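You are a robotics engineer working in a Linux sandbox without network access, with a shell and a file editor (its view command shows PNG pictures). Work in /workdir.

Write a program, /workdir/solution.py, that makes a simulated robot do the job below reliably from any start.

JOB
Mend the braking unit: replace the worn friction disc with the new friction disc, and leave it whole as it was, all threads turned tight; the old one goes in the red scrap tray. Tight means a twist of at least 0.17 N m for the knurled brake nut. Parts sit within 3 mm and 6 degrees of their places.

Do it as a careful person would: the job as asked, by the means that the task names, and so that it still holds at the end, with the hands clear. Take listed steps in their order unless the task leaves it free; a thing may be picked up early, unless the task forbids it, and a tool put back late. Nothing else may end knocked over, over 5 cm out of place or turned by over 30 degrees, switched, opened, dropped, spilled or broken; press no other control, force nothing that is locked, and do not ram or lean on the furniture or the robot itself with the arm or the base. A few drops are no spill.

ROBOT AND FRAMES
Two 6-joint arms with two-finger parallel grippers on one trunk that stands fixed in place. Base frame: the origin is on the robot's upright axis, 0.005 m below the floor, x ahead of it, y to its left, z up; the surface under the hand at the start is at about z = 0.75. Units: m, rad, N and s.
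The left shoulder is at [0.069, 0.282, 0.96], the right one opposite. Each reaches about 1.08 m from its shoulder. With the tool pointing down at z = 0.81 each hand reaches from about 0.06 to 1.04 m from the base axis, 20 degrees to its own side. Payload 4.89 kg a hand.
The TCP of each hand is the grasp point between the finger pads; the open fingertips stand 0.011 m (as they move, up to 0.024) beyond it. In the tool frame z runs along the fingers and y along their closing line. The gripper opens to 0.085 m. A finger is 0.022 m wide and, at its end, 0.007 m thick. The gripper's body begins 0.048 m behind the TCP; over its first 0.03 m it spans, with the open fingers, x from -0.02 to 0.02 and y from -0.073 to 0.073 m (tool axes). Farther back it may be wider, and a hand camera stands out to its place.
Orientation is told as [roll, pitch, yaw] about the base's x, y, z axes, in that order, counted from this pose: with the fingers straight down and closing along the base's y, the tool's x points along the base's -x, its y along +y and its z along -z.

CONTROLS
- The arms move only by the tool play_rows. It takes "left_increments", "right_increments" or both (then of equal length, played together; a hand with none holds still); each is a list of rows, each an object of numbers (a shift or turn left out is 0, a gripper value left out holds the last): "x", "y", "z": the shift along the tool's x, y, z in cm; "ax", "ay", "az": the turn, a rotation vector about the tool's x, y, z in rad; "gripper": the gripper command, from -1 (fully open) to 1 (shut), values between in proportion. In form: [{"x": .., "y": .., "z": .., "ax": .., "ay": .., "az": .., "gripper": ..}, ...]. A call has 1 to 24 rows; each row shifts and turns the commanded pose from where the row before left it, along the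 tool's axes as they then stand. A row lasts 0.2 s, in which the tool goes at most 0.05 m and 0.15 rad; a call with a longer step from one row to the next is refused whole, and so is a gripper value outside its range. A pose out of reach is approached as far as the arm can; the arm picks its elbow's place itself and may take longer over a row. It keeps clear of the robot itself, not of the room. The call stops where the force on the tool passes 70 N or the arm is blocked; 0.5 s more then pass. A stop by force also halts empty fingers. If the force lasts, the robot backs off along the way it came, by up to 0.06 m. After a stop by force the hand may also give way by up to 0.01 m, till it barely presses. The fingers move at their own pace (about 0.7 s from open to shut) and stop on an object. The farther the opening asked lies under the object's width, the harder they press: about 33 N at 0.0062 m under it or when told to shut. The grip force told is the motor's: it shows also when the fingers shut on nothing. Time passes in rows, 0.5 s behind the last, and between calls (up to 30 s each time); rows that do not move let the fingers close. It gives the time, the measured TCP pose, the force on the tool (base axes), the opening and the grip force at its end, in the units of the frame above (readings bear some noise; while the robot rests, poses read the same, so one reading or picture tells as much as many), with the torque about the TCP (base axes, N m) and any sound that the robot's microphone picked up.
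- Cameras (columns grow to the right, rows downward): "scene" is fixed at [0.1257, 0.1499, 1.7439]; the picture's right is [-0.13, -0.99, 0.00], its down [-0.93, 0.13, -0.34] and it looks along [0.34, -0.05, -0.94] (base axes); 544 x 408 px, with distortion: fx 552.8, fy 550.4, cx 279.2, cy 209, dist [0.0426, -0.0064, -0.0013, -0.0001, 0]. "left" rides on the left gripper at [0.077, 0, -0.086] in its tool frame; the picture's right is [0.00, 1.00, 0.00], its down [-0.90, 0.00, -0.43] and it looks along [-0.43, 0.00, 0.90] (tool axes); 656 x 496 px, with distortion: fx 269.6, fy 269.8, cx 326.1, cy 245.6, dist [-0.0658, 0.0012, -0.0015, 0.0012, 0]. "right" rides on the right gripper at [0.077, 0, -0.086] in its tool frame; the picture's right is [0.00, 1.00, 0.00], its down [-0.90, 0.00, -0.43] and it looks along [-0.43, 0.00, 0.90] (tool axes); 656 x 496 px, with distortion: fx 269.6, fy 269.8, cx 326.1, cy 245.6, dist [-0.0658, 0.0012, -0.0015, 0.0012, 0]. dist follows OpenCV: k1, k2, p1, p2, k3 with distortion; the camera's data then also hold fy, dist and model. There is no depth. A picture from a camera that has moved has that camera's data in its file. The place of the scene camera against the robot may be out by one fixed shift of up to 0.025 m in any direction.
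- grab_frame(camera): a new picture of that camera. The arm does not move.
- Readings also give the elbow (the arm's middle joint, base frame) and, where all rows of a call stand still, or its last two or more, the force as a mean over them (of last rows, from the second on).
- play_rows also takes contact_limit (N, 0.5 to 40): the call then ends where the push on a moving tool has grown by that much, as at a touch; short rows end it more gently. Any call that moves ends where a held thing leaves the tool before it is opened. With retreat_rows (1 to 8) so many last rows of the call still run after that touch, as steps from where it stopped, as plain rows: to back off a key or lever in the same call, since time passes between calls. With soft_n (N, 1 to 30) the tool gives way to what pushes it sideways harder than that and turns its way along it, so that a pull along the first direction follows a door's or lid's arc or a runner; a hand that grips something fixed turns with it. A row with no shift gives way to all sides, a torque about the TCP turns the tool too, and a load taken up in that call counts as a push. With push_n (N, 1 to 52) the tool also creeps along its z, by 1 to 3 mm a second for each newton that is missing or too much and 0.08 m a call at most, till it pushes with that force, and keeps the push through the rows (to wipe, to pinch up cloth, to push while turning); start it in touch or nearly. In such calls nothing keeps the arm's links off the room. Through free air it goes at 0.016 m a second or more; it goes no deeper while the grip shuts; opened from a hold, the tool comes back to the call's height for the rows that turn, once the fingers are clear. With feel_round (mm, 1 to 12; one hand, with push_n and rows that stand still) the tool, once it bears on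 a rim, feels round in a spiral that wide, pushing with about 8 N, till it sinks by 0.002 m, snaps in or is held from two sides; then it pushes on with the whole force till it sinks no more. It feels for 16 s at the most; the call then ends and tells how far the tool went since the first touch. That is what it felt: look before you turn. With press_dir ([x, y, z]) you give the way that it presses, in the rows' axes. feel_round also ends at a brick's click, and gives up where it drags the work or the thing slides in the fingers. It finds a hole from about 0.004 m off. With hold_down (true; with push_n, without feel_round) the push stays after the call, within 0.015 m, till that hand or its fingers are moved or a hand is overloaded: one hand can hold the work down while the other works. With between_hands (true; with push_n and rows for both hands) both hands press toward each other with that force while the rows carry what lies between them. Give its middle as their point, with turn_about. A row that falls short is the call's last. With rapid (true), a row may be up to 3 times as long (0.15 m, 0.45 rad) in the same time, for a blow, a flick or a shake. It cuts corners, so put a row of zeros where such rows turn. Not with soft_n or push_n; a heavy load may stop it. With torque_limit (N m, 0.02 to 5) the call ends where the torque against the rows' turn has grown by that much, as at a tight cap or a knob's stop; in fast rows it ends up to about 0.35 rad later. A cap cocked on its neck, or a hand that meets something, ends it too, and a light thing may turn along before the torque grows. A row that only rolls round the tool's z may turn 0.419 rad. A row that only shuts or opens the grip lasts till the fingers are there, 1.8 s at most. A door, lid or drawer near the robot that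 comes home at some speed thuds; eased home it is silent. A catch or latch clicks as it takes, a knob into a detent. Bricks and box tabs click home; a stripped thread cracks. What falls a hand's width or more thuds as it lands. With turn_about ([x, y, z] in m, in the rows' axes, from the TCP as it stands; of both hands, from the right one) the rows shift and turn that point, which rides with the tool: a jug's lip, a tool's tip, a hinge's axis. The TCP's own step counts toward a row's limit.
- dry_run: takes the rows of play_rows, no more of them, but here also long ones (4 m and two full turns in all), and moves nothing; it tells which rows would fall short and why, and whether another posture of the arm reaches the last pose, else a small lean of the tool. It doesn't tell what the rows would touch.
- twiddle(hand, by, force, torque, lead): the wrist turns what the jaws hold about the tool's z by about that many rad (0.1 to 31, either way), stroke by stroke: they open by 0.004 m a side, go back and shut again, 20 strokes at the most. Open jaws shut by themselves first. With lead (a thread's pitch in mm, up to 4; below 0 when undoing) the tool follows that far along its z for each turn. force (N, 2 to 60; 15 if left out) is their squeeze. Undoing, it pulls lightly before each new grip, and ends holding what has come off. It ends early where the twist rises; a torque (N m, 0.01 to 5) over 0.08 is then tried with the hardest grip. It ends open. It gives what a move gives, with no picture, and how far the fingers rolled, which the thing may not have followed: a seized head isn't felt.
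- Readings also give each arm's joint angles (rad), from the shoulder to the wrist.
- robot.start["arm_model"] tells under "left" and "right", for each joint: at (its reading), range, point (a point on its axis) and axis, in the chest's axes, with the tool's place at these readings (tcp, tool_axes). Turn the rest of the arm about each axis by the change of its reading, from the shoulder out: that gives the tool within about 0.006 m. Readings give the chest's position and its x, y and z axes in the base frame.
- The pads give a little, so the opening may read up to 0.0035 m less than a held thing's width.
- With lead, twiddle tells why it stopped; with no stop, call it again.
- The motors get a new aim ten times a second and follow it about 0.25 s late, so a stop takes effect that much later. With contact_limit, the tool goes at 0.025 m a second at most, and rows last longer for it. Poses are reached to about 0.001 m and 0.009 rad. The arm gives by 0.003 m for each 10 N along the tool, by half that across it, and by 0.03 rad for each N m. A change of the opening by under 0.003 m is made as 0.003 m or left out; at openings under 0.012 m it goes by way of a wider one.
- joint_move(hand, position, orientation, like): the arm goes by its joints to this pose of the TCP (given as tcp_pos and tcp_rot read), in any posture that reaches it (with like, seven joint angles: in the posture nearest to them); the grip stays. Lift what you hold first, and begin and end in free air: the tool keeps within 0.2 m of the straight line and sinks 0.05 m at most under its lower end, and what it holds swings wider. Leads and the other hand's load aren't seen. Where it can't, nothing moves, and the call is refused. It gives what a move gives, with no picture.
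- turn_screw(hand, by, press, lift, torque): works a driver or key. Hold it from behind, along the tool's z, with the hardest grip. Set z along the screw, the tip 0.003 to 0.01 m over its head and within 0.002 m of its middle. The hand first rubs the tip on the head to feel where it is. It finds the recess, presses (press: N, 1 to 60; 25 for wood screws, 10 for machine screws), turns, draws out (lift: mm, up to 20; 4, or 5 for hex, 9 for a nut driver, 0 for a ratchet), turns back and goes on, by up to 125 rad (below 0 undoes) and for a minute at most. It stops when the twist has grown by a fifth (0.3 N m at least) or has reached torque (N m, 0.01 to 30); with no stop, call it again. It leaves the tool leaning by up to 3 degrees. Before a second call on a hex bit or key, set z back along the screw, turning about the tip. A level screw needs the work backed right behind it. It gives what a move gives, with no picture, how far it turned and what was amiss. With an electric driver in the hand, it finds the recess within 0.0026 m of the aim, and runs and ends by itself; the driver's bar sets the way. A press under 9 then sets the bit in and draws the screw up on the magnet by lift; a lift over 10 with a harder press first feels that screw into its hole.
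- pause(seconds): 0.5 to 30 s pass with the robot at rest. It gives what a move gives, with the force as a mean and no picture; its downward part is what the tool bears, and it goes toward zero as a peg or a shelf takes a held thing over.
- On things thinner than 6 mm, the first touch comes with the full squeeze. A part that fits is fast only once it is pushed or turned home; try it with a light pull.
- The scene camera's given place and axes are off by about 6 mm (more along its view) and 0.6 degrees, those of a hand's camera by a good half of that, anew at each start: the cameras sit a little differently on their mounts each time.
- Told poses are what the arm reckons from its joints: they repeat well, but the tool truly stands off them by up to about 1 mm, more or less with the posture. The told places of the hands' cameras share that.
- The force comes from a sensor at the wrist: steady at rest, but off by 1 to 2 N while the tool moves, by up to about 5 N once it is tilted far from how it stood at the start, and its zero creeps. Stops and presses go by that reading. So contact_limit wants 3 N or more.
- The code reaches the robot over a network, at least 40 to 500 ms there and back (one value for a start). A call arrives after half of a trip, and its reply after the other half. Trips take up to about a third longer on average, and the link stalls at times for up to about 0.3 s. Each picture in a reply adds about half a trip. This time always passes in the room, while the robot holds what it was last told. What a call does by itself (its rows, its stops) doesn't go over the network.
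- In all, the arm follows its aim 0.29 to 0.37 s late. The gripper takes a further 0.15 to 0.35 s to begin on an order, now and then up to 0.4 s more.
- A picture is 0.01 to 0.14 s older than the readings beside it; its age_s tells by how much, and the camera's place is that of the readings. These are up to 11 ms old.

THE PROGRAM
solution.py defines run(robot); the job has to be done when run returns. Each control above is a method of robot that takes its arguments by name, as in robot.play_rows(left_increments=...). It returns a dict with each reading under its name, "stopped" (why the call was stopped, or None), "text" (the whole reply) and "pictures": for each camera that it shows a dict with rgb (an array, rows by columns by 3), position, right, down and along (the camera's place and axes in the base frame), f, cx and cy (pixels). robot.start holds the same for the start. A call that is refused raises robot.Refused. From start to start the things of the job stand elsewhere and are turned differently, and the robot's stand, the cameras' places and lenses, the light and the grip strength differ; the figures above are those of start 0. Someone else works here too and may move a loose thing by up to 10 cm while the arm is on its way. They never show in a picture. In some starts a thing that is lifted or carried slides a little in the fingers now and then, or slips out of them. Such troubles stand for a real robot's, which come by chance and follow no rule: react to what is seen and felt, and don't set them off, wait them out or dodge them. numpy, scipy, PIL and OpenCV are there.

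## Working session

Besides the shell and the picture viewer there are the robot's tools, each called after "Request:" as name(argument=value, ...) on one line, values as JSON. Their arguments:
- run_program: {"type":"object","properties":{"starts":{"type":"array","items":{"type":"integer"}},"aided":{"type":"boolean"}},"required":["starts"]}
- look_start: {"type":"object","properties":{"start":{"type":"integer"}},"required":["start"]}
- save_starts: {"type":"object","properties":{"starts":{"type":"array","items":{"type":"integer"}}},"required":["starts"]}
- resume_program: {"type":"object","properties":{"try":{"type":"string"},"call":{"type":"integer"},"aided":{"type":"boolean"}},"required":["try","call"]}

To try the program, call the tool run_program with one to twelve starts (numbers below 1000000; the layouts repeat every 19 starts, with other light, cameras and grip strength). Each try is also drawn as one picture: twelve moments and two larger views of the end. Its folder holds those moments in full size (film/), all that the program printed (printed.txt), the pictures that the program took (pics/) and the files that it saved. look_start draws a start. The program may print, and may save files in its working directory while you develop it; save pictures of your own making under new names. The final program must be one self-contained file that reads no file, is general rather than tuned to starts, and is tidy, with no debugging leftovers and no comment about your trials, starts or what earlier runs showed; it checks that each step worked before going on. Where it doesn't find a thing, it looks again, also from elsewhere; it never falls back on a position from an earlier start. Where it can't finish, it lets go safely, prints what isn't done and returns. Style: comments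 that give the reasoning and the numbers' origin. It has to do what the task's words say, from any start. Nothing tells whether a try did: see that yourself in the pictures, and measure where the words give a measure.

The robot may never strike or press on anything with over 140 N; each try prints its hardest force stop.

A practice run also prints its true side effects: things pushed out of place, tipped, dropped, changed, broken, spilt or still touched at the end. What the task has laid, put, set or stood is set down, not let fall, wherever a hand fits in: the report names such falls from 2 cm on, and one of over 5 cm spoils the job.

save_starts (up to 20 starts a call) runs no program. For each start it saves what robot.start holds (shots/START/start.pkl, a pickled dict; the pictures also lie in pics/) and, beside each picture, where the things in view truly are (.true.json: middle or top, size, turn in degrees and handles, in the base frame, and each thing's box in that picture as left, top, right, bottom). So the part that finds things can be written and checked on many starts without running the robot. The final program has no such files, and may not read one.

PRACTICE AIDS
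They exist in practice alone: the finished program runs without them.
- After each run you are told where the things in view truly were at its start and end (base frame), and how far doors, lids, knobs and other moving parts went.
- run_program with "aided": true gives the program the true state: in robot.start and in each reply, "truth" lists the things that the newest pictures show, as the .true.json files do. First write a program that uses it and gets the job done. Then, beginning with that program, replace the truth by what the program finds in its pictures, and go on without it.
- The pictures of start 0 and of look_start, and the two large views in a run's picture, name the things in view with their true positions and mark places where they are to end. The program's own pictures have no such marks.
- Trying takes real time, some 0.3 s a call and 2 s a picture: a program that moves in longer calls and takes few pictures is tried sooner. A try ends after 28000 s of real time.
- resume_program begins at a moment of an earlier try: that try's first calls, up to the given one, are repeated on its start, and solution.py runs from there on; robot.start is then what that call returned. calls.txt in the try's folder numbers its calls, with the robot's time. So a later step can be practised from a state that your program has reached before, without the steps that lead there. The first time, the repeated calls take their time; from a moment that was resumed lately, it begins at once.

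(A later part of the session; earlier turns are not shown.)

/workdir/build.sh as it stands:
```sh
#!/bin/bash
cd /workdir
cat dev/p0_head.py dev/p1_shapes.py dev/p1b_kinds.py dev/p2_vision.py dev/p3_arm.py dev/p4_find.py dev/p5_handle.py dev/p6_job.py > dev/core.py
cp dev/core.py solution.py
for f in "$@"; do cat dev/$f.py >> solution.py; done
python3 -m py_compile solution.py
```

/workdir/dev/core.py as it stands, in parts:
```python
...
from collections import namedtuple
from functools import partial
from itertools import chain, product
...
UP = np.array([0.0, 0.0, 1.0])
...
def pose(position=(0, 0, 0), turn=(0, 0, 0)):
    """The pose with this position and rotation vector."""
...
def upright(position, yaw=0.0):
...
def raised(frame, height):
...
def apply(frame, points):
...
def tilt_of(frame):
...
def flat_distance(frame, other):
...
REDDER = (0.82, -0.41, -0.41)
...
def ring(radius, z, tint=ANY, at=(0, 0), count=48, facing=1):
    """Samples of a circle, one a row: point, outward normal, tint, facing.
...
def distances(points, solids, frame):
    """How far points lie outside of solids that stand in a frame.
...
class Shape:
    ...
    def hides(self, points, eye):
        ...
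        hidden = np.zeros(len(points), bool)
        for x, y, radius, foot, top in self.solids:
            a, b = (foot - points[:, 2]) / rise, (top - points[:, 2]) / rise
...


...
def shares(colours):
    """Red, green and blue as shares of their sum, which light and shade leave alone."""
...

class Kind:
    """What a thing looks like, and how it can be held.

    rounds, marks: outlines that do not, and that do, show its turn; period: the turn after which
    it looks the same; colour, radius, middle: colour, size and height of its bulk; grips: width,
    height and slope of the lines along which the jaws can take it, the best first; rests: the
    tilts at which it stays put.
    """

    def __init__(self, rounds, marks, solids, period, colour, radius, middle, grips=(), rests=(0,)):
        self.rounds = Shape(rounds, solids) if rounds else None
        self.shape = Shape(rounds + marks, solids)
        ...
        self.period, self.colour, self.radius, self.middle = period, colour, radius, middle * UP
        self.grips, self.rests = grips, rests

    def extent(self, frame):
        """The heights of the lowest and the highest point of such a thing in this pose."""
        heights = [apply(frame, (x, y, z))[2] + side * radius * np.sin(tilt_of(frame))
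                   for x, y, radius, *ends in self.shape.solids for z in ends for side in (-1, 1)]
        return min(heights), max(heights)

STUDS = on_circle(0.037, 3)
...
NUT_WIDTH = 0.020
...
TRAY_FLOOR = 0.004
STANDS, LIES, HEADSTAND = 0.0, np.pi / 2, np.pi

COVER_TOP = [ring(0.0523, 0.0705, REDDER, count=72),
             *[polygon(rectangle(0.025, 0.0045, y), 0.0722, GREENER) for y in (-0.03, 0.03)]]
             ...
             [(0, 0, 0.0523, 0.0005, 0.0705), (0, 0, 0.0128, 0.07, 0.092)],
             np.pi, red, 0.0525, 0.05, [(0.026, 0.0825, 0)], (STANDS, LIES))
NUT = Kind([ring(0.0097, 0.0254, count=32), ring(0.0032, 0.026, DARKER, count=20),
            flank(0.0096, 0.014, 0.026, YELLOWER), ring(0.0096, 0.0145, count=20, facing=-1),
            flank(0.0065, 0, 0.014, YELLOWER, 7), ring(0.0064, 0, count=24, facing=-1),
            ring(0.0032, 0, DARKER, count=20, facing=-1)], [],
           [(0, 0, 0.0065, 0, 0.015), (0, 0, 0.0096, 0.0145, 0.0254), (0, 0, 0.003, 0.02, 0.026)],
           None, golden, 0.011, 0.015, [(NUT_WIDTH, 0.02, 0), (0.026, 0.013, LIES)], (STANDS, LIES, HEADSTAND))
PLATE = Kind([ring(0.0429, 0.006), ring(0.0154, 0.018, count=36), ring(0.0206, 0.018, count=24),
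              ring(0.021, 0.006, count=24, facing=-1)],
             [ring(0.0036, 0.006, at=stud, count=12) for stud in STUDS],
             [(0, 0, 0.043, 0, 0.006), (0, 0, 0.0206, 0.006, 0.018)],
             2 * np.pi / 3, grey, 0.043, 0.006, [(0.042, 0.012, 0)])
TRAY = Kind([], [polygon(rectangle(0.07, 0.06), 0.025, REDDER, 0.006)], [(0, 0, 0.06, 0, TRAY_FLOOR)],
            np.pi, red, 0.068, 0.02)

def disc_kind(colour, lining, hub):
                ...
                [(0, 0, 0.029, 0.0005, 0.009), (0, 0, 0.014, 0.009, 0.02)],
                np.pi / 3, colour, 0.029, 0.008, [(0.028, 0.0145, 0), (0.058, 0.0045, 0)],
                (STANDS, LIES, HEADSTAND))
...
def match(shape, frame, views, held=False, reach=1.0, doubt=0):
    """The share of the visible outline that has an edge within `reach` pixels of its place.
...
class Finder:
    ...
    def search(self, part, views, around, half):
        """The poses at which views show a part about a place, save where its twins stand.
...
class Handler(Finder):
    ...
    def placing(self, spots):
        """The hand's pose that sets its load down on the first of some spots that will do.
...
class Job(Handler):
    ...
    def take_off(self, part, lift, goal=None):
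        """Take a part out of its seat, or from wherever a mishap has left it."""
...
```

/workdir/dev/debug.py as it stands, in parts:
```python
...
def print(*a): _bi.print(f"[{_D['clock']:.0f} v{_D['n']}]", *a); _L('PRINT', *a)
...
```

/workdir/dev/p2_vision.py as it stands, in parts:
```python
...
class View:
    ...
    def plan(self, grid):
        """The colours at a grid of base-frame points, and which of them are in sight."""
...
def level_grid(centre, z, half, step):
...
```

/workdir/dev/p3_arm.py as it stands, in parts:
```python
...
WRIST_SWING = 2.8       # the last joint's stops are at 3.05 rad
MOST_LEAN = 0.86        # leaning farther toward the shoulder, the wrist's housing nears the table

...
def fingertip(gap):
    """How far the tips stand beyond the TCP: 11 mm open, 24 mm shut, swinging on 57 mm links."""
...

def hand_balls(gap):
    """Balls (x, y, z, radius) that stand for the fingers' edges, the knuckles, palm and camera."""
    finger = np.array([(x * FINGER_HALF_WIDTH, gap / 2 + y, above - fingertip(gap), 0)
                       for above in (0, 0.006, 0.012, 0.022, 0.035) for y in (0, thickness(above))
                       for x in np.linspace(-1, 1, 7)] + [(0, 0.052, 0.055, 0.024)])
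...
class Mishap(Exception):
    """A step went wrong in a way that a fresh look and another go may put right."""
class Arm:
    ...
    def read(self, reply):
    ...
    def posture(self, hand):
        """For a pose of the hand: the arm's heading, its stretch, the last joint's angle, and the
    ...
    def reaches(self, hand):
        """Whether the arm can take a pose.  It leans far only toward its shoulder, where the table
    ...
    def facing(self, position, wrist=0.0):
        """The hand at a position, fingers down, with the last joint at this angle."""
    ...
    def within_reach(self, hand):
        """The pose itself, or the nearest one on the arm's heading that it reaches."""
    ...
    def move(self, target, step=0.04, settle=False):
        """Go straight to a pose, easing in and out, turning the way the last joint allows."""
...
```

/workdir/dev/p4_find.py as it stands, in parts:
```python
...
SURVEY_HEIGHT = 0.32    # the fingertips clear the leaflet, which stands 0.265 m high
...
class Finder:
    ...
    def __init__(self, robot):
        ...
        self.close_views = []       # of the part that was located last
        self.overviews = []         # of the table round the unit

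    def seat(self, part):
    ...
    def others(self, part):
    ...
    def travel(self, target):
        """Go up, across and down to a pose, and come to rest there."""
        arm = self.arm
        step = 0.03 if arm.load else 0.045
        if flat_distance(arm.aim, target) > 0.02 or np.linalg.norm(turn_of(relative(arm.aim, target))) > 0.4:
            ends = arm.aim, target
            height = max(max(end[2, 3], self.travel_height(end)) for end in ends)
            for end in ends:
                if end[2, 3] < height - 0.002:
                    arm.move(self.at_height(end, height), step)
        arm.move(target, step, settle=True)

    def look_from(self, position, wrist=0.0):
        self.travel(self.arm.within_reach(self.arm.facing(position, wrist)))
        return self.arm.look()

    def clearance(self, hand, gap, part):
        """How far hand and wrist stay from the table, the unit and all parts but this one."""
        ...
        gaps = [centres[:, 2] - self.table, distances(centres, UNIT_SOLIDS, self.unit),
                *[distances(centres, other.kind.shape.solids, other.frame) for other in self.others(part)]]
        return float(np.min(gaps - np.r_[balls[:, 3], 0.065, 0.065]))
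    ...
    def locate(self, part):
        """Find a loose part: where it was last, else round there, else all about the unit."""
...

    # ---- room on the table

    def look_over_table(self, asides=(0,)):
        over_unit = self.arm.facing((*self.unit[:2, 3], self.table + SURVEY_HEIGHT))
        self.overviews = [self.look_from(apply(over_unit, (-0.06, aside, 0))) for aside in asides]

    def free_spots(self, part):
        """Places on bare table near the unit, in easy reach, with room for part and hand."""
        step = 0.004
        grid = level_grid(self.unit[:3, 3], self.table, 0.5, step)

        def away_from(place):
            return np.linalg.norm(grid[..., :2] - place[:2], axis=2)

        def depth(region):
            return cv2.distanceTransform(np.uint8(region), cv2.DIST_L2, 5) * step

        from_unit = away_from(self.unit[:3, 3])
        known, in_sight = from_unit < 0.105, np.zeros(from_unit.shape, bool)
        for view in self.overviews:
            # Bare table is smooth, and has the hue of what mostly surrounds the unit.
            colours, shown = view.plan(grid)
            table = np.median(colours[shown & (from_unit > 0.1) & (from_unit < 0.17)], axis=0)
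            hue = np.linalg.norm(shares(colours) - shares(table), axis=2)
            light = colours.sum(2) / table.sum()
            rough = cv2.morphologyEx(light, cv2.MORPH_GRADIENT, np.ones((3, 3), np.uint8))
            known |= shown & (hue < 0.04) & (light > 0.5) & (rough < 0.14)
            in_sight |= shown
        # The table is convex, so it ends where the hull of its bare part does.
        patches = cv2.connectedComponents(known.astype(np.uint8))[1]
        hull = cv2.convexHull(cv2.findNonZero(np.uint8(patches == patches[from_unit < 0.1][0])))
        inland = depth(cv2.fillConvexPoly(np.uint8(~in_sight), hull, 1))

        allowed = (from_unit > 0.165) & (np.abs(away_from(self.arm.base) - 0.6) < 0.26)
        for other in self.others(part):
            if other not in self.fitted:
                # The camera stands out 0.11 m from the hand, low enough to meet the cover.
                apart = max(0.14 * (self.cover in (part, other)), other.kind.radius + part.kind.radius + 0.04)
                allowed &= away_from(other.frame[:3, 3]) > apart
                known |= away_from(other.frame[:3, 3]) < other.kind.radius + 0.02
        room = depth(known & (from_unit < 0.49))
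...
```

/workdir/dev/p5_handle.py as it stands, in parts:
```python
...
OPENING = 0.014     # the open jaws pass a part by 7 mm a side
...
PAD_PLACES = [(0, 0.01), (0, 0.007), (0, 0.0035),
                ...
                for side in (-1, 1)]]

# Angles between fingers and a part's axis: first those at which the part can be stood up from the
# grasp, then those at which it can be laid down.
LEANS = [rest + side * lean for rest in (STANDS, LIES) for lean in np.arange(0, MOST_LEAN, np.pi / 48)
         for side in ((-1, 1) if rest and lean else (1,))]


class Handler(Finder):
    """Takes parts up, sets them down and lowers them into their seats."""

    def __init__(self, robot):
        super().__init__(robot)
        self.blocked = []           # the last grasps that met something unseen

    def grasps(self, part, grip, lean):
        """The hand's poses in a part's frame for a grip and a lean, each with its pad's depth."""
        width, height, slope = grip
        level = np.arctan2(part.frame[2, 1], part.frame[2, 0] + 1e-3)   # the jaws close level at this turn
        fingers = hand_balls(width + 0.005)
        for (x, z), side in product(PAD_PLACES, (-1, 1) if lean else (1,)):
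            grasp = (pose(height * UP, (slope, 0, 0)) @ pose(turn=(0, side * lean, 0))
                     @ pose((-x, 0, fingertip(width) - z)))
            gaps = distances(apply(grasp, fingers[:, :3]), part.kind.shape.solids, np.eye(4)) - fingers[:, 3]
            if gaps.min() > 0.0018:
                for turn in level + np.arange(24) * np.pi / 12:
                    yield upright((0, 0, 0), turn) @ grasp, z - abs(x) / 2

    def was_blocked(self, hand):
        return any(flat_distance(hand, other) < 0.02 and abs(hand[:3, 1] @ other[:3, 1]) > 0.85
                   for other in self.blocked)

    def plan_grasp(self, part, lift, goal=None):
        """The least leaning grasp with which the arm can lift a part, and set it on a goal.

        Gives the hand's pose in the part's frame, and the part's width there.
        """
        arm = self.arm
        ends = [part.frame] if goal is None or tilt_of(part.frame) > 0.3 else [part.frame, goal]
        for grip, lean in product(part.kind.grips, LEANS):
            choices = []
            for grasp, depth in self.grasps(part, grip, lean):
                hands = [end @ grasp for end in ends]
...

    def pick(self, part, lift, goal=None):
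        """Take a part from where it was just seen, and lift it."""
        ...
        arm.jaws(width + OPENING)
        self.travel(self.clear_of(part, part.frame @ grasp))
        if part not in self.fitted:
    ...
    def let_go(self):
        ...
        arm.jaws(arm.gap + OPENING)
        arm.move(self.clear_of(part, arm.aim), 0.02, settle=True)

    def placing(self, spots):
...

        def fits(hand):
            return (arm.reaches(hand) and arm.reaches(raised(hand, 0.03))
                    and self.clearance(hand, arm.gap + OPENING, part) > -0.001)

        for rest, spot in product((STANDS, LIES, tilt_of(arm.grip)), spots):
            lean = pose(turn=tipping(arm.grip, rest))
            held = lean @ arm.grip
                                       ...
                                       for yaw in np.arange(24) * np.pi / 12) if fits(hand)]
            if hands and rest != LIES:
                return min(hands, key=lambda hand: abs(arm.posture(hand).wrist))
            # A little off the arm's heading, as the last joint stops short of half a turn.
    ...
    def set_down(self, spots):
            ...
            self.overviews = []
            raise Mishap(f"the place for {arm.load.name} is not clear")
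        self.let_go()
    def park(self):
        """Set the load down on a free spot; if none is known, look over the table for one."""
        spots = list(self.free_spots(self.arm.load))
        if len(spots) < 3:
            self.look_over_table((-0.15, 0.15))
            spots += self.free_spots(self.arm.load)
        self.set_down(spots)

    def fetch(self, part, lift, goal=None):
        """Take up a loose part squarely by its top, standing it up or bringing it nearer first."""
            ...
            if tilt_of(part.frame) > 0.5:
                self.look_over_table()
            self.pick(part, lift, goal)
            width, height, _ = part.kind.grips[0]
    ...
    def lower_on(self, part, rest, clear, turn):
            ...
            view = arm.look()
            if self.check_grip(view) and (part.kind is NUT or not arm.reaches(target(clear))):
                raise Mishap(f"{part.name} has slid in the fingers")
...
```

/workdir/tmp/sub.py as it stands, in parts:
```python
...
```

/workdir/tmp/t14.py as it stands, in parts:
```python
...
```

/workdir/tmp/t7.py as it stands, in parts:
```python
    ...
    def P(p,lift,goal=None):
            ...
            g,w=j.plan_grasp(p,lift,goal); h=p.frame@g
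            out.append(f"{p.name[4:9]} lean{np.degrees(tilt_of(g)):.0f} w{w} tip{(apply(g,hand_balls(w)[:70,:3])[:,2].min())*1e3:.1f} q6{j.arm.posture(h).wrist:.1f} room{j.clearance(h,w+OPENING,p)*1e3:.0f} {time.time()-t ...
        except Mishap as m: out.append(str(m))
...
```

View /workdir/tmp/m.png

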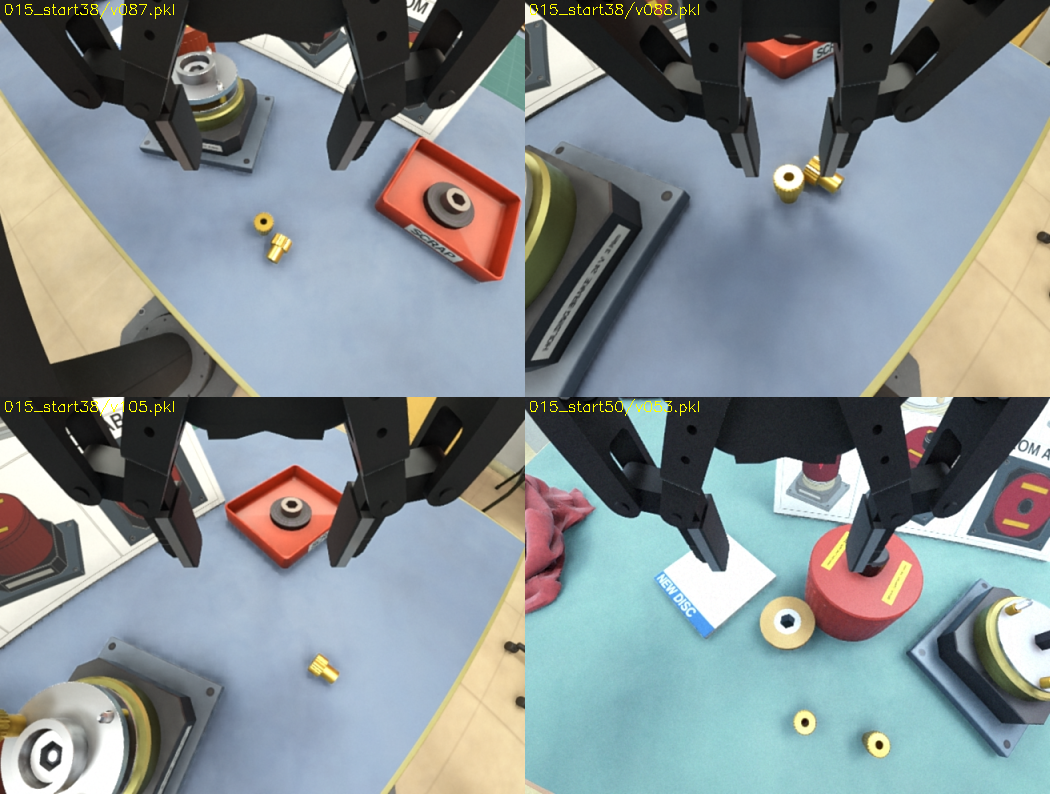

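```bash
cd /workdir && cp -r dev dev_bak15 && cat > tmp/e.py <<'EOF'
exec(open('/workdir/tmp/sub.py').read())
# ---- kinds
sub('p1_shapes','for x, y, radius, foot, top in self.solids:','for x, y, radius, foot, top, *_ in self.solids:')
sub('p1b_kinds','''class Kind:
    """What a thing looks like, and how it can be held.

    rounds, marks: outlines that do not, and that do, show its turn; period: the turn after which
    it looks the same; colour, radius, middle: colour, size and height of its bulk; grips: width,
    height and slope of the lines along which the jaws can take it, the best first; rests: the
    tilts at which it stays put.
    """

    def __init__(self, rounds, marks, solids, period, colour, radius, middle, grips=(), rests=(0,)):
''','''# A line along which the jaws can take a part: across its axis, or off that through a wall.
Grip = namedtuple("Grip", "width height slope offset", defaults=(0, 0))


class Kind:
    """What a thing looks like, and how it can be held.

    rounds, marks: outlines that do not, and that do, show its turn; period: the turn after which
    it looks the same; colour, radius, middle: colour, size and height of its bulk; grips: the
    best first; rests: the tilts at which it stays put; hollows: what is cut out of its solids.
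    """

    def __init__(self, rounds, marks, solids, period, colour, radius, middle, grips=(), rests=(0,), hollows=()):
''')
sub('p1b_kinds','''        self.grips, self.rests = grips, rests
''','''        self.grips, self.rests, self.hollows = grips, rests, hollows

    def gaps(self, points, frame):
        """How far points lie from the material of such a thing in this pose."""
        return np.maximum(distances(points, self.shape.solids, frame), -distances(points, self.hollows, frame))
''')
sub('p1b_kinds','for x, y, radius, *ends in self.shape.solids for z in ends for side','for x, y, radius, *ends in self.shape.solids for z in ends[:2] for side')
sub('p1b_kinds','''             np.pi, red, 0.0525, 0.05, [(0.026, 0.0825, 0)], (STANDS, LIES))''',
'''             np.pi, red, 0.0525, 0.05, [Grip(0.026, 0.0825), Grip(0.003, 0.006, offset=0.051)],
             (STANDS, LIES, ON_KNOB), [(0, 0, 0.05, -1, 0.068)])''')
sub('p1b_kinds','''STANDS, LIES, HEADSTAND = 0.0, np.pi / 2, np.pi
''','''STANDS, LIES, HEADSTAND = 0.0, np.pi / 2, np.pi
ON_KNOB = 2.68          # upside down, the cover rests on its knob and its shoulder
''')
sub('p1b_kinds','''[(NUT_WIDTH, 0.02, 0), (0.026, 0.013, LIES)], (STANDS, LIES, HEADSTAND))''','''[Grip(NUT_WIDTH, 0.02), Grip(0.026, 0.013, LIES), Grip(0.013, 0.007)],
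           (STANDS, LIES, HEADSTAND))''')
sub('p1b_kinds','''              ring(0.021, 0.006, count=24, facing=-1)],
             [ring(0.0036, 0.006, at=stud, count=12) for stud in STUDS],''','''              ring(0.021, 0.006, count=24, facing=-1), ring(0.0429, 0, facing=-1), ring(0.0154, 0, facing=-1)],
             [ring(0.0036, z, at=stud, count=12, facing=way) for stud in STUDS for z, way in ((0.006, 1), (0, -1))],''')
sub('p1b_kinds','''0.043, 0.006, [(0.042, 0.012, 0)])''','''0.043, 0.006, [Grip(0.042, 0.012), Grip(0.031, 0.003, offset=0.0275)],
             (STANDS, HEADSTAND), [(0, 0, 0.0154, -1, 1)])''')
sub('p1b_kinds','''0.025, REDDER, 0.006)], [(0, 0, 0.06, 0, TRAY_FLOOR)],
            np.pi, red, 0.068, 0.02)''','''0.025, REDDER, 0.006)], [(0, 0, 0, 0, 0.025, (0.07, 0.06))],
            np.pi, red, 0.068, 0.02, hollows=[(0, 0, 0, TRAY_FLOOR, 1, (0.067, 0.057))])''')
sub('p1b_kinds','[(0.028, 0.0145, 0), (0.058, 0.0045, 0)]','[Grip(0.028, 0.0145), Grip(0.058, 0.0045)]')
# ---- arm
sub('p3_arm','MOST_LEAN = 0.86 ','MOST_LEAN = 0.92 ')
sub('p3_arm','for above in (0, 0.006, 0.012, 0.022, 0.035) for y','for above in np.arange(0, 0.037, 0.004) for y')
sub('p3_arm','def hand_balls(gap):','@cache\ndef hand_balls(gap):')
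sub('p0_head','from functools import partial','from functools import cache, partial')
sub('p4_find','*[distances(centres, other.kind.shape.solids, other.frame) for other','*[other.kind.gaps(centres, other.frame) for other')
s=open('/workdir/dev/p4_find.py').read()
s=s[:s.index('    # ---- room on the table')]+'''    # ---- room on the table

    def look_for_room(self, part):
        """Look over the table, from more places if need be, till a few spots are known for a part."""
        over_unit = self.arm.facing((*self.unit[:2, 3], self.table + SURVEY_HEIGHT))
        self.overviews = []
        for post in ((-0.06, 0), (-0.1, -0.15), (-0.1, 0.15), (-0.28, 0)):
            self.overviews.append(self.look_from(apply(over_unit, (*post, 0))))
            # A part that has to be turned over needs more choice, as the hand will lean far.
            if len(self.free_spots(part)) > (40 if tilt_of(part.frame) > 0.5 else 4):
                return

    def free_spots(self, part):
        """Places on bare table near the unit, in easy reach, with room for part and hand."""
        step = 0.004
        grid = level_grid(self.unit[:3, 3], self.table, 0.55, step)

        def away_from(place):
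            return np.linalg.norm(grid[..., :2] - place[:2], axis=2)

        def depth(region):
            return cv2.distanceTransform(np.uint8(region), cv2.DIST_L2, 5) * step

        from_unit = away_from(self.unit[:3, 3])
        known, in_sight = bare_table(self.overviews, grid, (from_unit > 0.1) & (from_unit < 0.17))
        known |= from_unit < 0.105
        # The table is convex, so it ends where the hull of its bare part does.
        patches = cv2.connectedComponents(np.uint8(known))[1]
        known = patches == patches[from_unit < 0.1][0]
        hull = cv2.convexHull(cv2.findNonZero(np.uint8(known)))
        inland = depth(cv2.fillConvexPoly(np.uint8(~in_sight), hull, 1))

        allowed = (from_unit > 0.165) & (np.abs(away_from(self.arm.base) - 0.61) < 0.27)
        cost = from_unit - 0.8 * np.minimum(inland, 0.4)    # round parts are best kept far from the edge
        for other in self.others(part):
            if other not in self.fitted:
                apart = away_from(apply(other.frame, other.kind.middle))
                allowed &= apart > other.kind.radius + part.kind.radius + 0.04
                known |= apart < other.kind.radius + 0.02
                if self.cover in (part, other):     # the camera hangs low enough to meet the cover
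                    cost -= 6 * np.minimum(apart, 0.14)
        room = depth(known & (from_unit < 0.54))
        allowed &= room > max(part.kind.radius + 0.025, 0.05)
        cost = np.where(allowed, cost - 3 * np.minimum(room, 0.11), np.inf)     # the camera stands out 0.11 m
        spots = []
        while np.isfinite(cost.min()):
            spots.append(grid[np.unravel_index(cost.argmin(), cost.shape)])
            cost[away_from(spots[-1]) < 0.03] = np.inf
        return spots
'''
open('/workdir/dev/p4_find.py','w').write(s)
s=open('/workdir/dev/p2_vision.py').read().rstrip('\n')+'''


def bare_table(views, grid, sample):
    """Where some view shows a grid on the table to be bare, and where it is in sight at all.

    Bare table is smooth, and has the hue that prevails in a sample of the grid.
    """
    plans = [view.plan(grid) for view in views]
    table = np.median(np.vstack([colours[shown & sample] for colours, shown in plans]), axis=0)
    bare = []
    for colours, shown in plans:
        hue = np.linalg.norm(shares(colours) - shares(table), axis=2)
        light = colours.sum(2) / table.sum()
        rough = cv2.morphologyEx(light, cv2.MORPH_GRADIENT, np.ones((3, 3), np.uint8))
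        bare.append(shown & (hue < 0.04) & (light > 0.5) & (rough < 0.14))
    return np.any(bare, axis=0), np.any([shown for _, shown in plans], axis=0)

'''
open('/workdir/dev/p2_vision.py','w').write(s)
# ---- handling
s=open('/workdir/dev/p5_handle.py').read()
a=s.index('# Angles between fingers'); b=s.index('    def pick(self')
s=s[:a]+'''# Angles between fingers and a part's axis: first those at which the part can be stood up from the
# grasp, then those at which it can be laid down, and last those that can only move it elsewhere.
LEANS = [rest + side * lean for rest, sides in ((STANDS, (1,)), (LIES, (-1, 1)), (HEADSTAND, (-1,)))
         for lean in np.arange(0, MOST_LEAN, np.pi / 48) for side in (sides if lean else (1,))]

# The plate's rim is too thin to stand on; let go at a tilt under 84 degrees, it settles on its foot.
PLATE_TIPS = 1.36


class Handler(Finder):
    """Takes parts up, sets them down and lowers them into their seats."""

    def __init__(self, robot):
        super().__init__(robot)
        self.blocked = []           # the last grasps that met something unseen

    def grasps(self, part, grip, lean):
        """The hand's poses in a part's frame for a grip and a lean, each with its pad's depth."""
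        level = np.arctan2(part.frame[2, 1], part.frame[2, 0] + 1e-3)   # the jaws close level at this turn
        fingers = hand_balls(grip.width + 0.005)
        for (x, z), side in product(PAD_PLACES, (-1, 1) if lean else (1,)):
            grasp = (pose((0, grip.offset, grip.height), (grip.slope, 0, 0)) @ pose(turn=(0, side * lean, 0))
                     @ pose((-x, 0, fingertip(grip.width) - z)))
            if np.min(part.kind.gaps(apply(grasp, fingers[:, :3]), np.eye(4)) - fingers[:, 3]) > 0.0018:
                for turn in level + np.arange(24) * np.pi / 12:
                    yield upright((0, 0, 0), turn) @ grasp, z - abs(x) / 2

    def was_blocked(self, hand):
        return any(flat_distance(hand, other) < 0.02 and abs(hand[:3, 1] @ other[:3, 1]) > 0.85
                   for other in self.blocked)

    def clutter_beside(self, part):
        """Gives a function: the share of a hand's fingertips that is over neither part nor table."""
        if part in self.fitted or not part.handled:
            return lambda hand, gap: 0.0
        step, middle = 0.001, apply(part.frame, part.kind.middle)
        grid = level_grid(middle, self.table, 0.12, step)
        own = np.linalg.norm(grid[..., :2] - middle[:2], axis=2) < part.kind.radius + 0.004
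        free = own | bare_table(self.close_views, grid, ~own)[0]

        def share(hand, gap):
            balls = hand_balls(gap)
            tips = apply(hand, balls[balls[:, 2] < 0.01 - fingertip(gap), :3])
            columns, rows = np.round((tips - grid[0, 0])[:, :2] / step).astype(int).T
            return 1 - free[rows, columns].mean()
        return share

    def clear_of(self, hand, top):
        """A hand's pose drawn back along its fingers till they are 10 mm or more over this height."""
        return self.arm.within_reach(hand @ pose(max(top + 0.036 - hand[2, 3], 0.02) / hand[2, 2] * UP))

    def room_at(self, hand, gap, part, frame, lift=0.03):
        """The room for a hand at a part and on its way there; none where the arm falls short."""
        if hand[2, 2] < np.cos(MOST_LEAN) or not (self.arm.reaches(hand) and self.arm.reaches(raised(hand, lift))):
            return -np.inf
        return min(self.clearance(place, gap, part)
                   for place in (hand, self.clear_of(hand, part.kind.extent(frame)[1])))

    def plan_grasp(self, part, lift, goal=None):
        """The least leaning grasp with which the arm can lift a part, and set it on a goal.

        Gives the hand's pose in the part's frame, and the part's width there.
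        """
        ends = [part.frame] if goal is None or tilt_of(part.frame) > 0.3 else [part.frame, goal]
        clutter, fallbacks = self.clutter_beside(part), []
        for grip, lean in product(part.kind.grips, LEANS):
            gap, choices = grip.width + OPENING, []
            for grasp, depth in self.grasps(part, grip, lean):
                hands = [end @ grasp for end in ends]
                room = min(self.room_at(hand, gap, part, end, max(lift, 0.03)) for hand, end in zip(hands, ends))
                if room > 0.0015 and not self.was_blocked(hands[0]):
                    effort = max(abs(self.arm.posture(hand).wrist) + 3 * tilt_of(hand) for hand in hands)
                    doubt = clutter(hands[0], gap)
                    choices.append((min(room, 0.01) + 1.5 * depth - 0.002 * effort - 0.06 * doubt, doubt, grasp))
            if choices:
                _, doubt, grasp = max(choices, key=lambda choice: choice[0])
                if doubt < 0.12:
                    return grasp, grip.width
                fallbacks.append((round(doubt, 1), len(fallbacks), grasp, grip.width))
        if fallbacks:
            return min(fallbacks)[2:]
        self.blocked = []
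        raise Mishap(f"the fingers cannot get at {part.name}")

'''+s[b:]
open('/workdir/dev/p5_handle.py','w').write(s)
sub('p5_handle','self.travel(self.clear_of(part, part.frame @ grasp))','self.travel(self.clear_of(part.frame @ grasp, part.kind.extent(part.frame)[1]))')
sub('p5_handle','arm.move(self.clear_of(part, arm.aim), 0.02, settle=True)','arm.move(self.clear_of(arm.aim, part.kind.extent(part.frame)[1]), 0.02, settle=True)')
sub('p5_handle','''        def fits(hand):
            return (arm.reaches(hand) and arm.reaches(raised(hand, 0.03))
                    and self.clearance(hand, arm.gap + OPENING, part) > -0.001)

        for rest, spot in product((STANDS, LIES, tilt_of(arm.grip)), spots):
''','''        def fits(hand):
            return self.room_at(hand, arm.gap + OPENING, part, hand @ arm.grip) > -0.001

        for rest, spot in product((STANDS, PLATE_TIPS if part is self.plate else LIES, tilt_of(arm.grip)), spots):
''')
sub('p5_handle','''            if hands and rest != LIES:
''','''            if hands and rest < LIES:
''')
sub('p5_handle','''        spots = list(self.free_spots(self.arm.load))
        if len(spots) < 3:
            self.look_over_table((-0.15, 0.15))
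            spots += self.free_spots(self.arm.load)
        self.set_down(spots)

''','''        if not self.overviews:
            self.look_for_room(self.arm.load)
        spots, self.overviews = self.free_spots(self.arm.load), []
        self.set_down(spots)

    def holds_squarely(self):
        """Whether the load is held by its top.  The wrist spins a nut, which has to lie on its axis."""
        arm, grip = self.arm, self.arm.load.kind.grips[0]
        lean, offset = (0.02, 0.0015) if arm.load.kind is NUT else (0.25, 0.01)
        return (tilt_of(arm.grip) < lean and abs(apply(arm.grip, grip.height * UP)[0]) < offset
                and abs(arm.gap - grip.width) < 0.003)

''')
sub('p5_handle','''            self.overviews = []
            raise Mishap(f"the place for''','''            raise Mishap(f"the place for''')
sub('p5_handle','''        arm = self.arm
        for _ in range(5):
            self.locate(part)
            if tilt_of(part.frame) > 0.5:
                self.look_over_table()
            self.pick(part, lift, goal)
            width, height, _ = part.kind.grips[0]
            # The wrist spins a nut, which therefore has to lie on the hand's axis.
            lean, offset = (0.02, 0.0015) if part.kind is NUT else (0.25, 0.01)
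            if (tilt_of(arm.grip) < lean and abs(apply(arm.grip, height * UP)[0]) < offset
                    and abs(arm.gap - width) < 0.003):
                return
''','''        for _ in range(7):
            self.locate(part)
            if tilt_of(part.frame) > 0.5 or not self.arm.reaches(self.arm.facing(part.frame[:3, 3])):
                self.look_for_room(part)
            self.pick(part, lift, goal)
            if self.holds_squarely():
                return
''')
sub('p5_handle','''if self.check_grip(view) and (part.kind is NUT or not arm.reaches(target(clear))):''','''if self.check_grip(view) and not (self.holds_squarely() and arm.reaches(target(clear))):''')
sub('p6_job','''        self.look_over_table()
        self.take_off(''','''        self.look_for_room(part)
        self.take_off(''')
sub('p6_job','''        self.look_over_table()
        rise =''','''        self.look_for_room(nut)
        rise =''')
EOF
python3 tmp/e.py && ./build.sh debug drops && python3 --version && sed -i 's/hand_balls(w)\[:70,:3\]/hand_balls(w)[:140,:3]/' tmp/t7.py && tail -12 tmp/t7.py && python3 tmp/t7.py
```

```text
Python 3.13.15
        try:
            g,w=j.plan_grasp(p,lift,goal); h=p.frame@g
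            out.append(f"{p.name[4:9]} lean{np.degrees(tilt_of(g)):.0f} w{w} tip{(apply(g,hand_balls(w)[:140,:3])[:,2].min())*1e3:.1f} q6{j.arm.posture(h).wrist:.1f} room{j.clearance(h,w+OPENING,p)*1e3:.0f} {time.time()-t:.1f}s")
        except Mishap as m: out.append(str(m))
    P(j.cover,0.072); j.cover.frame=None
    for n in j.nuts: n.frame=None
    P(j.plate,0.023); j.plate.frame=None
    if 'red scrap tray' in T:
        goal=np.array([*T['red scrap tray']['centre'][:2],j.table+0.004]); sw=yaw_of(j.arm.facing(goal))-yaw_of(j.arm.facing(j.unit[:3,3]))
        P(j.worn,0.04,upright(goal,yaw_of(j.unit)+sw))
    j.new.frame=upright((*T['new friction disc']['centre'][:2],j.table+0.008),np.radians(T['new friction disc']['yaw'])); P(j.new,0.012)
    print(s,' | '.join(out))
0 cover lean0 w0.026 tip72.5 q6-0.1 room10 0.5s | press lean0 w0.042 tip9.0 q6-0.1 room10 0.2s | worn  lean0 w0.028 tip11.0 q6-0.1 room4 0.4s | new d lean0 w0.028 tip11.0 q60.1 room21 0.2s
1 cover lean0 w0.026 tip72.5 q6-0.1 room10 0.5s | press lean0 w0.042 tip9.0 q6-0.4 room10 0.2s | worn  lean0 w0.028 tip11.0 q60.1 room5 0.4s | new d lean0 w0.028 tip11.0 q60.1 room21 0.2s
2 cover lean0 w0.026 tip72.5 q6-0.1 room10 0.5s | press lean0 w0.042 tip9.0 q60.1 room10 0.2s | worn  lean0 w0.028 tip11.0 q6-0.4 room5 0.4s | new d lean0 w0.028 tip11.0 q6-0.1 room21 0.2s
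3 cover lean0 w0.026 tip72.5 q60.1 room10 0.6s | press lean0 w0.042 tip9.0 q6-0.2 room10 0.2s | worn  lean0 w0.028 tip11.0 q60.4 room4 0.4s | new d lean0 w0.028 tip11.0 q60.0 room21 0.2s
4 cover lean0 w0.026 tip72.5 q6-0.1 room10 0.5s | press lean0 w0.042 tip9.0 q60.1 room10 0.2s | worn  lean0 w0.028 tip11.0 q60.1 room4 0.4s | new d lean0 w0.028 tip11.0 q6-0.1 room21 0.2s
5 cover lean0 w0.026 tip72.5 q60.0 room10 0.5s | press lean0 w0.042 tip9.0 q6-0.5 room10 0.2s | worn  lean0 w0.028 tip11.0 q60.0 room4 0.4s | new d lean0 w0.028 tip11.0 q6-0.1 room21 0.2s
6 cover lean0 w0.026 tip72.5 q60.1 room10 0.5s | press lean0 w0.042 tip9.0 q60.1 room10 0.2s | worn  lean0 w0.028 tip11.0 q60.1 room4 0.4s | new d lean0 w0.028 tip11.0 q60.0 room21 0.2s
7 cover lean0 w0.026 tip72.5 q60.1 room10 0.5s | press lean0 w0.042 tip9.0 q6-0.2 room10 0.2s | worn  lean0 w0.028 tip11.0 q60.3 room5 0.4s | new d lean0 w0.028 tip11.0 q6-0.1 room21 0.2s
8 cover lean0 w0.026 tip72.5 q6-0.1 room10 0.5s | press lean0 w0.042 tip9.0 q60.4 room10 0.2s | worn  lean0 w0.028 tip11.0 q6-0.1 room5 0.4s | new d lean45 w0.028 tip11.3 q6-0.2 room20 0.1s
9 cover lean0 w0.026 tip72.5 q6-0.1 room10 0.5s | press lean0 w0.042 tip9.0 q6-0.4 room10 0.2s | new d lean0 w0.028 tip11.0 q6-0.1 room21 0.2s
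10 cover lean0 w0.026 tip72.5 q6-0.0 room10 0.5s | press lean0 w0.042 tip9.0 q6-0.3 room10 0.2s | worn  lean0 w0.028 tip11.0 q60.3 room4 0.4s | new d lean0 w0.028 tip11.0 q6-0.1 room21 0.2s
11 cover lean0 w0.026 tip72.5 q6-0.1 room10 0.5s | press lean0 w0.042 tip9.0 q60.4 room10 0.2s | worn  lean4 w0.028 tip11.2 q6-0.1 room5 0.5s | new d lean0 w0.028 tip11.0 q60.1 room21 0.2s
12 cover lean0 w0.026 tip72.5 q6-0.1 room10 0.5s | press lean0 w0.042 tip9.0 q6-0.1 room10 0.2s | new d lean0 w0.028 tip11.0 q60.1 room21 0.2s
13 cover lean0 w0.026 tip72.5 q60.0 room10 0.6s | press lean0 w0.042 tip9.0 q6-0.5 room10 0.2s | worn  lean0 w0.028 tip11.0 q60.0 room5 0.4s | new d lean0 w0.028 tip11.0 q6-0.1 room21 0.2s
14 cover lean0 w0.026 tip72.5 q6-0.1 room10 0.5s | press lean0 w0.042 tip9.0 q60.4 room10 0.2s | worn  lean0 w0.028 tip12.5 q60.2 room6 0.2s | new d lean0 w0.028 tip11.0 q6-0.0 room21 0.2s
15 cover lean0 w0.026 tip72.5 q6-0.1 room10 0.5s | press lean0 w0.042 tip9.0 q6-0.4 room10 0.2s | worn  lean0 w0.028 tip11.0 q60.2 room4 0.4s | new d lean0 w0.028 tip11.0 q60.1 room21 0.2s
16 cover lean0 w0.026 tip72.5 q60.1 room10 0.5s | press lean0 w0.042 tip9.0 q60.1 room10 0.2s | worn  lean0 w0.028 tip11.0 q60.1 room4 0.4s | new d lean0 w0.028 tip11.0 q60.0 room21 0.2s
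17 cover lean0 w0.026 tip72.5 q60.1 room10 0.5s | press lean0 w0.042 tip9.0 q6-0.2 room10 0.2s | worn  lean0 w0.028 tip11.0 q60.3 room5 0.4s | new d lean0 w0.028 tip11.0 q60.1 room21 0.2s
18 cover lean0 w0.026 tip72.5 q6-0.1 room10 0.5s | press lean0 w0.042 tip9.0 q6-0.4 room10 0.2s | worn  lean0 w0.028 tip11.0 q60.1 room4 0.4s | new d lean26 w0.028 tip11.6 q6-0.2 room21 0.1s
```

```bash
cd /workdir && cat > tmp/e.py <<'EOF'
exec(open('/workdir/tmp/sub.py').read())
sub('p5_handle','''        spots, self.overviews = self.free_spots(self.arm.load), []
        self.set_down(spots)
''','''        try:
            self.set_down(self.free_spots(self.arm.load))
        except Mishap:
            self.overviews = []
            raise
''')
EOF
python3 tmp/e.py && ./build.sh debug drops; cat > tmp/t16.py <<'EOF'
exec(open('/workdir/tmp/t14.py').read())
def views_of(run,what):
    return [int(m[1]) for m in re.finditer(r"view v(\d+).*'"+what+"'",open(f'/workdir/runs/{run}/log.txt').read())]
for run,last,name in [('015_start38',137,'the cover'),('015_start44',120,'the cover'),('015_start47',27,'the cover'),('015_start40',49,'nut 3'),('015_start43',75,'the pressure plate'),('015_start48',37,'nut 3'),('015_start38',87,'nut 1'),('015_start41',70,'the worn disc'),('015_start50',54,'the new disc'),('015_start50',114,'nut 1')]:
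    ns=[n for n in views_of(run,'inspect') if n<=last][-3:]
    j,v=job_at(run,ns[-1]); p=next(p for p in j.parts if p.name==name); p.handled=True
    j.close_views=[load(run,n) for n in ns]; j.overviews=[load(run,[n for n in views_of(run,'look_over_table') if n<=last][-1])]
    t=time.time()
    if p is j.plate:
        fs=j.search(p,j.close_views,p.frame,0.2); print([(f2(f),[round(match(p.kind.shape,f,[v]),2) for v in j.close_views]) for f in fs],time.time()-t); p.frame=fs[0]; t=time.time()
    print(run,name,f2(p.frame))
    try:
      for k in range(5):
        g,w=j.plan_grasp(p,0.012); h=p.frame@g
        print('   grasp',f2(g),w,'hand',f2(h),'q6',round(j.arm.posture(h).wrist,2),'clutter',round(j.clutter_beside(p)(h,w+OPENING),2),'room',round(j.clearance(h,w+OPENING,p),4),round(time.time()-t,1)); t=time.time()
        j.arm.load,j.arm.grip,j.arm.gap=p,np.linalg.inv(g),w
        if j.holds_squarely(): break
        sp=j.free_spots(p); h=j.placing(sp); p.frame=h@j.arm.grip; print('   place',len(sp),f2(h),'part',f2(p.frame),round(time.time()-t,1)); t=time.time()
        p.handled=False
        if p is j.plate: break
    except Mishap as m: print('   ',m,time.time()-t)
EOF
python3 tmp/t16.py
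```

```text
015_start38 the cover [0.5713 0.198  0.8311] y-124.6 t153.2
   grasp [ 0.0476 -0.0207 -0.0155] y-103.0 t135.0 0.003 hand [0.5934 0.231  0.8679] y-58.9 t50.9 q6 -0.93 clutter 0.0 room 0.0401 0.5
   place 44 [0.594  0.4186 0.8048] y-177.0 t45.0 part [0.6067 0.4703 0.7954] y-74.0 t90.0 0.2
   grasp [-0.004  -0.0175  0.088 ] y77.0 t90.0 0.026 hand [0.6946 0.4749 0.8134] y3.0 t0.1 q6 -0.25 clutter 0.0 room 0.0482 0.2
   place 44 [0.4484 0.2934 0.8134] y-162.4 t0.0 part [0.5323 0.32   0.7954] y120.5 t90.0 0.3
   grasp [-0.0029 -0.0129  0.0975] y-102.9 t41.2 0.026 hand [0.4393 0.2906 0.8086] y17.6 t48.8 q6 0.37 clutter 0.0 room 0.0346 0.1
   place 44 [0.4721 0.3009 0.8401] y-162.4 t41.2 part [0.4847 0.3049 0.7426] y-59.5 t0.0 0.1
   grasp [0.    0.    0.096] y60.0 t0.0 0.026 hand [0.4847 0.3049 0.8386] y0.5 t0.0 q6 -0.04 clutter 0.0 room 0.0701 0.6
015_start44 the cover [ 0.4859 -0.1936  0.8387] y-33.1 t154.0
   grasp [ 0.0445 -0.0267 -0.0155] y-110.5 t135.0 0.003 hand [ 0.5198 -0.1668  0.8713] y-61.0 t31.2 q6 -0.33 clutter 0.0 room 0.0788 0.5
   place 24 [ 0.6384 -0.0237  0.8125] y140.7 t45.0 part [0.6827 0.0059 0.8031] y-108.8 t90.0 0.1
   grasp [-0.0063 -0.0169  0.088 ] y69.6 t90.0 0.026 hand [ 0.7507 -0.0499  0.8211] y-39.3 t0.1 q6 -0.25 clutter 0.0 room 0.0482 0.2
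   place 24 [ 0.6838 -0.0196  0.8211] y170.7 t0.0 part [ 0.7707 -0.0339  0.8031] y101.1 t90.0 0.2
   grasp [-0.0042 -0.0114  0.0984] y-110.4 t37.5 0.026 hand [ 0.6736 -0.0179  0.8152] y-9.3 t52.5 q6 0.23 clutter 0.0 room 0.0268 0.1
   place 24 [ 0.7142 -0.0159  0.8486] y125.7 t37.5 part [ 0.7213 -0.0258  0.7503] y-123.9 t0.0 0.1
   grasp [0.    0.    0.096] y105.0 t0.0 0.026 hand [ 0.7213 -0.0258  0.8463] y-18.9 t0.0 q6 0.09 clutter 0.0 room 0.0687 0.6
015_start47 the cover [0.7519 0.3161 0.8335] y103.4 t154.2
   grasp [ 0.0291 -0.0429 -0.0155] y-156.3 t135.0 0.003 hand [0.7937 0.3454 0.8516] y-52.9 t19.2 q6 -0.89 clutter 0.01 room 0.0796 0.5
   place 13 [ 0.7312 -0.0527  0.8075] y-45.4 t45.0 part [ 0.7057 -0.0995  0.7981] y110.9 t90.0 0.1
   grasp [0.0141 0.0112 0.088 ] y-141.4 t90.0 0.026 hand [ 0.7642 -0.1655  0.8155] y-45.4 t15.0 q6 -0.18 clutter 0.0 room 0.0413 0.1
   place 13 [ 0.7042 -0.1251  0.8161] y164.6 t0.0 part [ 0.789  -0.1485  0.7981] y-54.1 t90.0 0.1
   grasp [0.0095 0.0076 0.0984] y38.6 t37.5 0.026 hand [ 0.6942 -0.1223  0.8102] y-15.4 t52.5 q6 0.22 clutter 0.0 room 0.0268 0.1
   place 13 [ 0.7348 -0.1246  0.8436] y119.6 t37.5 part [ 0.7408 -0.1352  0.7453] y81.0 t0.0 0.1
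   grasp [0.    0.    0.096] y-105.0 t0.0 0.026 hand [ 0.7408 -0.1352  0.8413] y-24.0 t0.0 q6 0.11 clutter 0.0 room 0.0734 0.6
015_start40 nut 3 [0.7953 0.2154 0.776 ] y-1.8 t180.0
   grasp [ 0.      0.     -0.0003] y0.0 t180.0 0.02 hand [0.7953 0.2154 0.7763] y-76.9 t0.0 q6 -1.25 clutter 0.0 room 0.0046 2.7
   place 58 [0.7196 0.3169 0.7752] y152.7 t0.0 part [0.7196 0.3169 0.7749] y-90.0 t180.0 0.4
   grasp [0.0061 0.0106 0.0018] y-120.0 t127.5 0.02 hand [0.7077 0.3195 0.7731] y167.7 t52.5 q6 2.9 clutter 0.0 room 0.0016 0.5
   place 58 [0.7225 0.3178 0.7806] y-162.3 t0.0 part [0.731  0.3205 0.7719] y-42.3 t127.5 1.1
   grasp [0.0092 0.0159 0.0145] y59.9 t90.0 0.02 hand [0.7094 0.3136 0.7777] y17.7 t37.5 q6 0.28 clutter 0.0 room 0.004 0.2
   place 58 [0.7201 0.317  0.7768] y17.7 t0.0 part [0.7339 0.3214 0.7585] y-42.2 t90.0 0.3
   grasp [0.0078 0.0134 0.0312] y-120.1 t37.5 0.02 hand [0.7042 0.3119 0.774 ] y-162.3 t52.5 q6 -2.9 clutter 0.0 room 0.0025 0.1
   place 58 [0.7041 0.3161 0.7801] y2.7 t37.5 part [0.7196 0.3169 0.7489] y122.8 t0.0 0.2
   grasp [0.     0.     0.0338] y-120.0 t0.0 0.02 hand [0.7196 0.3169 0.7827] y2.8 t0.0 q6 0.0 clutter 0.0 room 0.011 0.6
[('[ 0.3628 -0.133   0.7676] y-116.6 t180.0', [0.95, 0.96, 0.94])] 27.85603380203247
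015_start43 the pressure plate [ 0.3628 -0.133   0.7676] y-116.6 t180.0
   grasp [ 0.0028  0.0292 -0.0173] y15.0 t131.2 0.031 hand [ 0.3739 -0.1058  0.785 ] y-42.7 t48.8 q6 0.06 clutter 0.0 room 0.0057 0.4
   place 32 [0.7627 0.4154 0.8052] y23.2 t0.0 part [0.7678 0.3877 0.7861] y8.2 t131.2 0.3
015_start48 nut 3 [0.4397 0.4563 0.7626] y28.8 t90.0
   grasp [-0.0116  0.0142  0.0145] y-50.9 t90.0 0.02 hand [0.4531 0.4509 0.7809] y-22.0 t0.0 q6 -0.81 clutter 0.0 room 0.0075 0.4
   place 64 [0.581  0.0474 0.7785] y171.5 t0.0 part [0.5953 0.0452 0.7602] y-137.7 t90.0 0.4
   grasp [-0.011   0.0135  0.0279] y-50.9 t48.7 0.02 hand [0.5677 0.0493 0.7776] y171.5 t41.3 q6 -2.87 clutter 0.0 room 0.0026 0.6
   place 64 [0.5677 0.0494 0.7776] y171.5 t41.3 part [0.5953 0.0452 0.7602] y-137.6 t90.0 0.8
   grasp [-0.011   0.0135  0.0279] y-50.9 t48.7 0.02 hand [0.5677 0.0493 0.7776] y171.5 t41.3 q6 -2.87 clutter 0.0 room 0.0026 0.6
   place 64 [0.5677 0.0494 0.7776] y171.5 t41.3 part [0.5953 0.0452 0.7602] y-137.6 t90.0 0.7
   grasp [-0.011   0.0135  0.0279] y-51.0 t48.7 0.02 hand [0.5677 0.0493 0.7776] y171.5 t41.3 q6 -2.87 clutter 0.0 room 0.0026 0.6
   place 64 [0.5677 0.0494 0.7776] y171.5 t41.3 part [0.5953 0.0452 0.7602] y-137.5 t90.0 0.8
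   grasp [-0.0109  0.0135  0.0279] y-51.0 t48.7 0.02 hand [0.5677 0.0493 0.7776] y171.5 t41.3 q6 -2.87 clutter 0.0 room 0.0026 0.7
   place 64 [0.5677 0.0494 0.7776] y171.5 t41.3 part [0.5953 0.0452 0.7602] y-137.5 t90.0 0.8
015_start38 nut 1 [ 0.4084 -0.0192  0.7434] y-37.7 t0.1
   grasp [0.     0.     0.0338] y-26.6 t0.0 0.02 hand [ 0.4084 -0.0192  0.7772] y-64.3 t0.1 q6 -0.46 clutter 0.0 room 0.0113 0.8
015_start41 the worn disc [ 0.6496 -0.0913  0.7388] y-145.6 t0.0
   grasp [0.     0.     0.0344] y30.0 t0.0 0.028 hand [ 0.6496 -0.0913  0.7731] y-115.6 t0.0 q6 -1.48 clutter 0.0 room 0.0133 0.5
015_start50 the new disc [0.8477 0.3682 0.7699] y180.0 t180.0
   grasp [-0.0099 -0.0099  0.0007] y45.0 t127.5 0.058 hand [0.8341 0.3717 0.7692] y165.5 t52.5 q6 2.83 clutter 0.06 room 0.0019 0.7
   place 26 [0.7017 0.0365 0.7914] y-50.8 t37.5 part [0.7013 0.037  0.7774] y-95.8 t90.0 0.2
   grasp [-0.0151 -0.0151  0.023 ] y45.0 t90.0 0.028 hand [0.7158 0.0191 0.7987] y-50.8 t0.0 q6 -0.51 clutter 0.0 room 0.0285 0.1
   place 26 [0.6914 0.0323 0.7987] y174.2 t0.0 part [0.7143 0.03   0.7774] y129.1 t90.0 0.2
   grasp [-0.0044 -0.0044  0.0366] y45.1 t37.5 0.028 hand [0.6779 0.0337 0.7836] y174.2 t52.5 q6 -2.91 clutter 0.0 room 0.0132 0.0
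   place 26 [0.7005 0.033  0.7845] y-20.8 t37.5 part [0.7063 0.0308 0.7479] y-65.9 t0.0 0.1
   grasp [0.     0.     0.0344] y45.0 t0.0 0.028 hand [0.7063 0.0308 0.7822] y-20.9 t0.0 q6 -0.0 clutter 0.0 room 0.012 0.4
015_start50 nut 1 [ 0.818  -0.0447  0.7602] y-23.3 t90.0
   grasp [ 0.0062 -0.0123  0.02  ] y-63.3 t90.0 0.02 hand [ 0.8168 -0.0248  0.774 ] y-86.6 t0.1 q6 -1.13 clutter 0.0 room 0.0028 0.5
   place 19 [0.697  0.0392 0.7718] y-5.4 t0.0 part [0.7169 0.0374 0.758 ] y57.9 t90.0 0.2
   grasp [ 0.007  -0.0139  0.0312] y116.8 t37.5 0.02 hand [0.6858 0.0403 0.7735] y174.7 t52.5 q6 -2.91 clutter 0.0 room 0.0025 0.2
   place 19 [0.6874 0.0442 0.7796] y-20.4 t37.5 part [0.702  0.0388 0.7484] y-137.1 t0.0 0.1
   grasp [0.     0.     0.0338] y120.0 t0.0 0.02 hand [0.702  0.0388 0.7822] y-17.1 t0.0 q6 0.06 clutter 0.0 room 0.011 0.7
```

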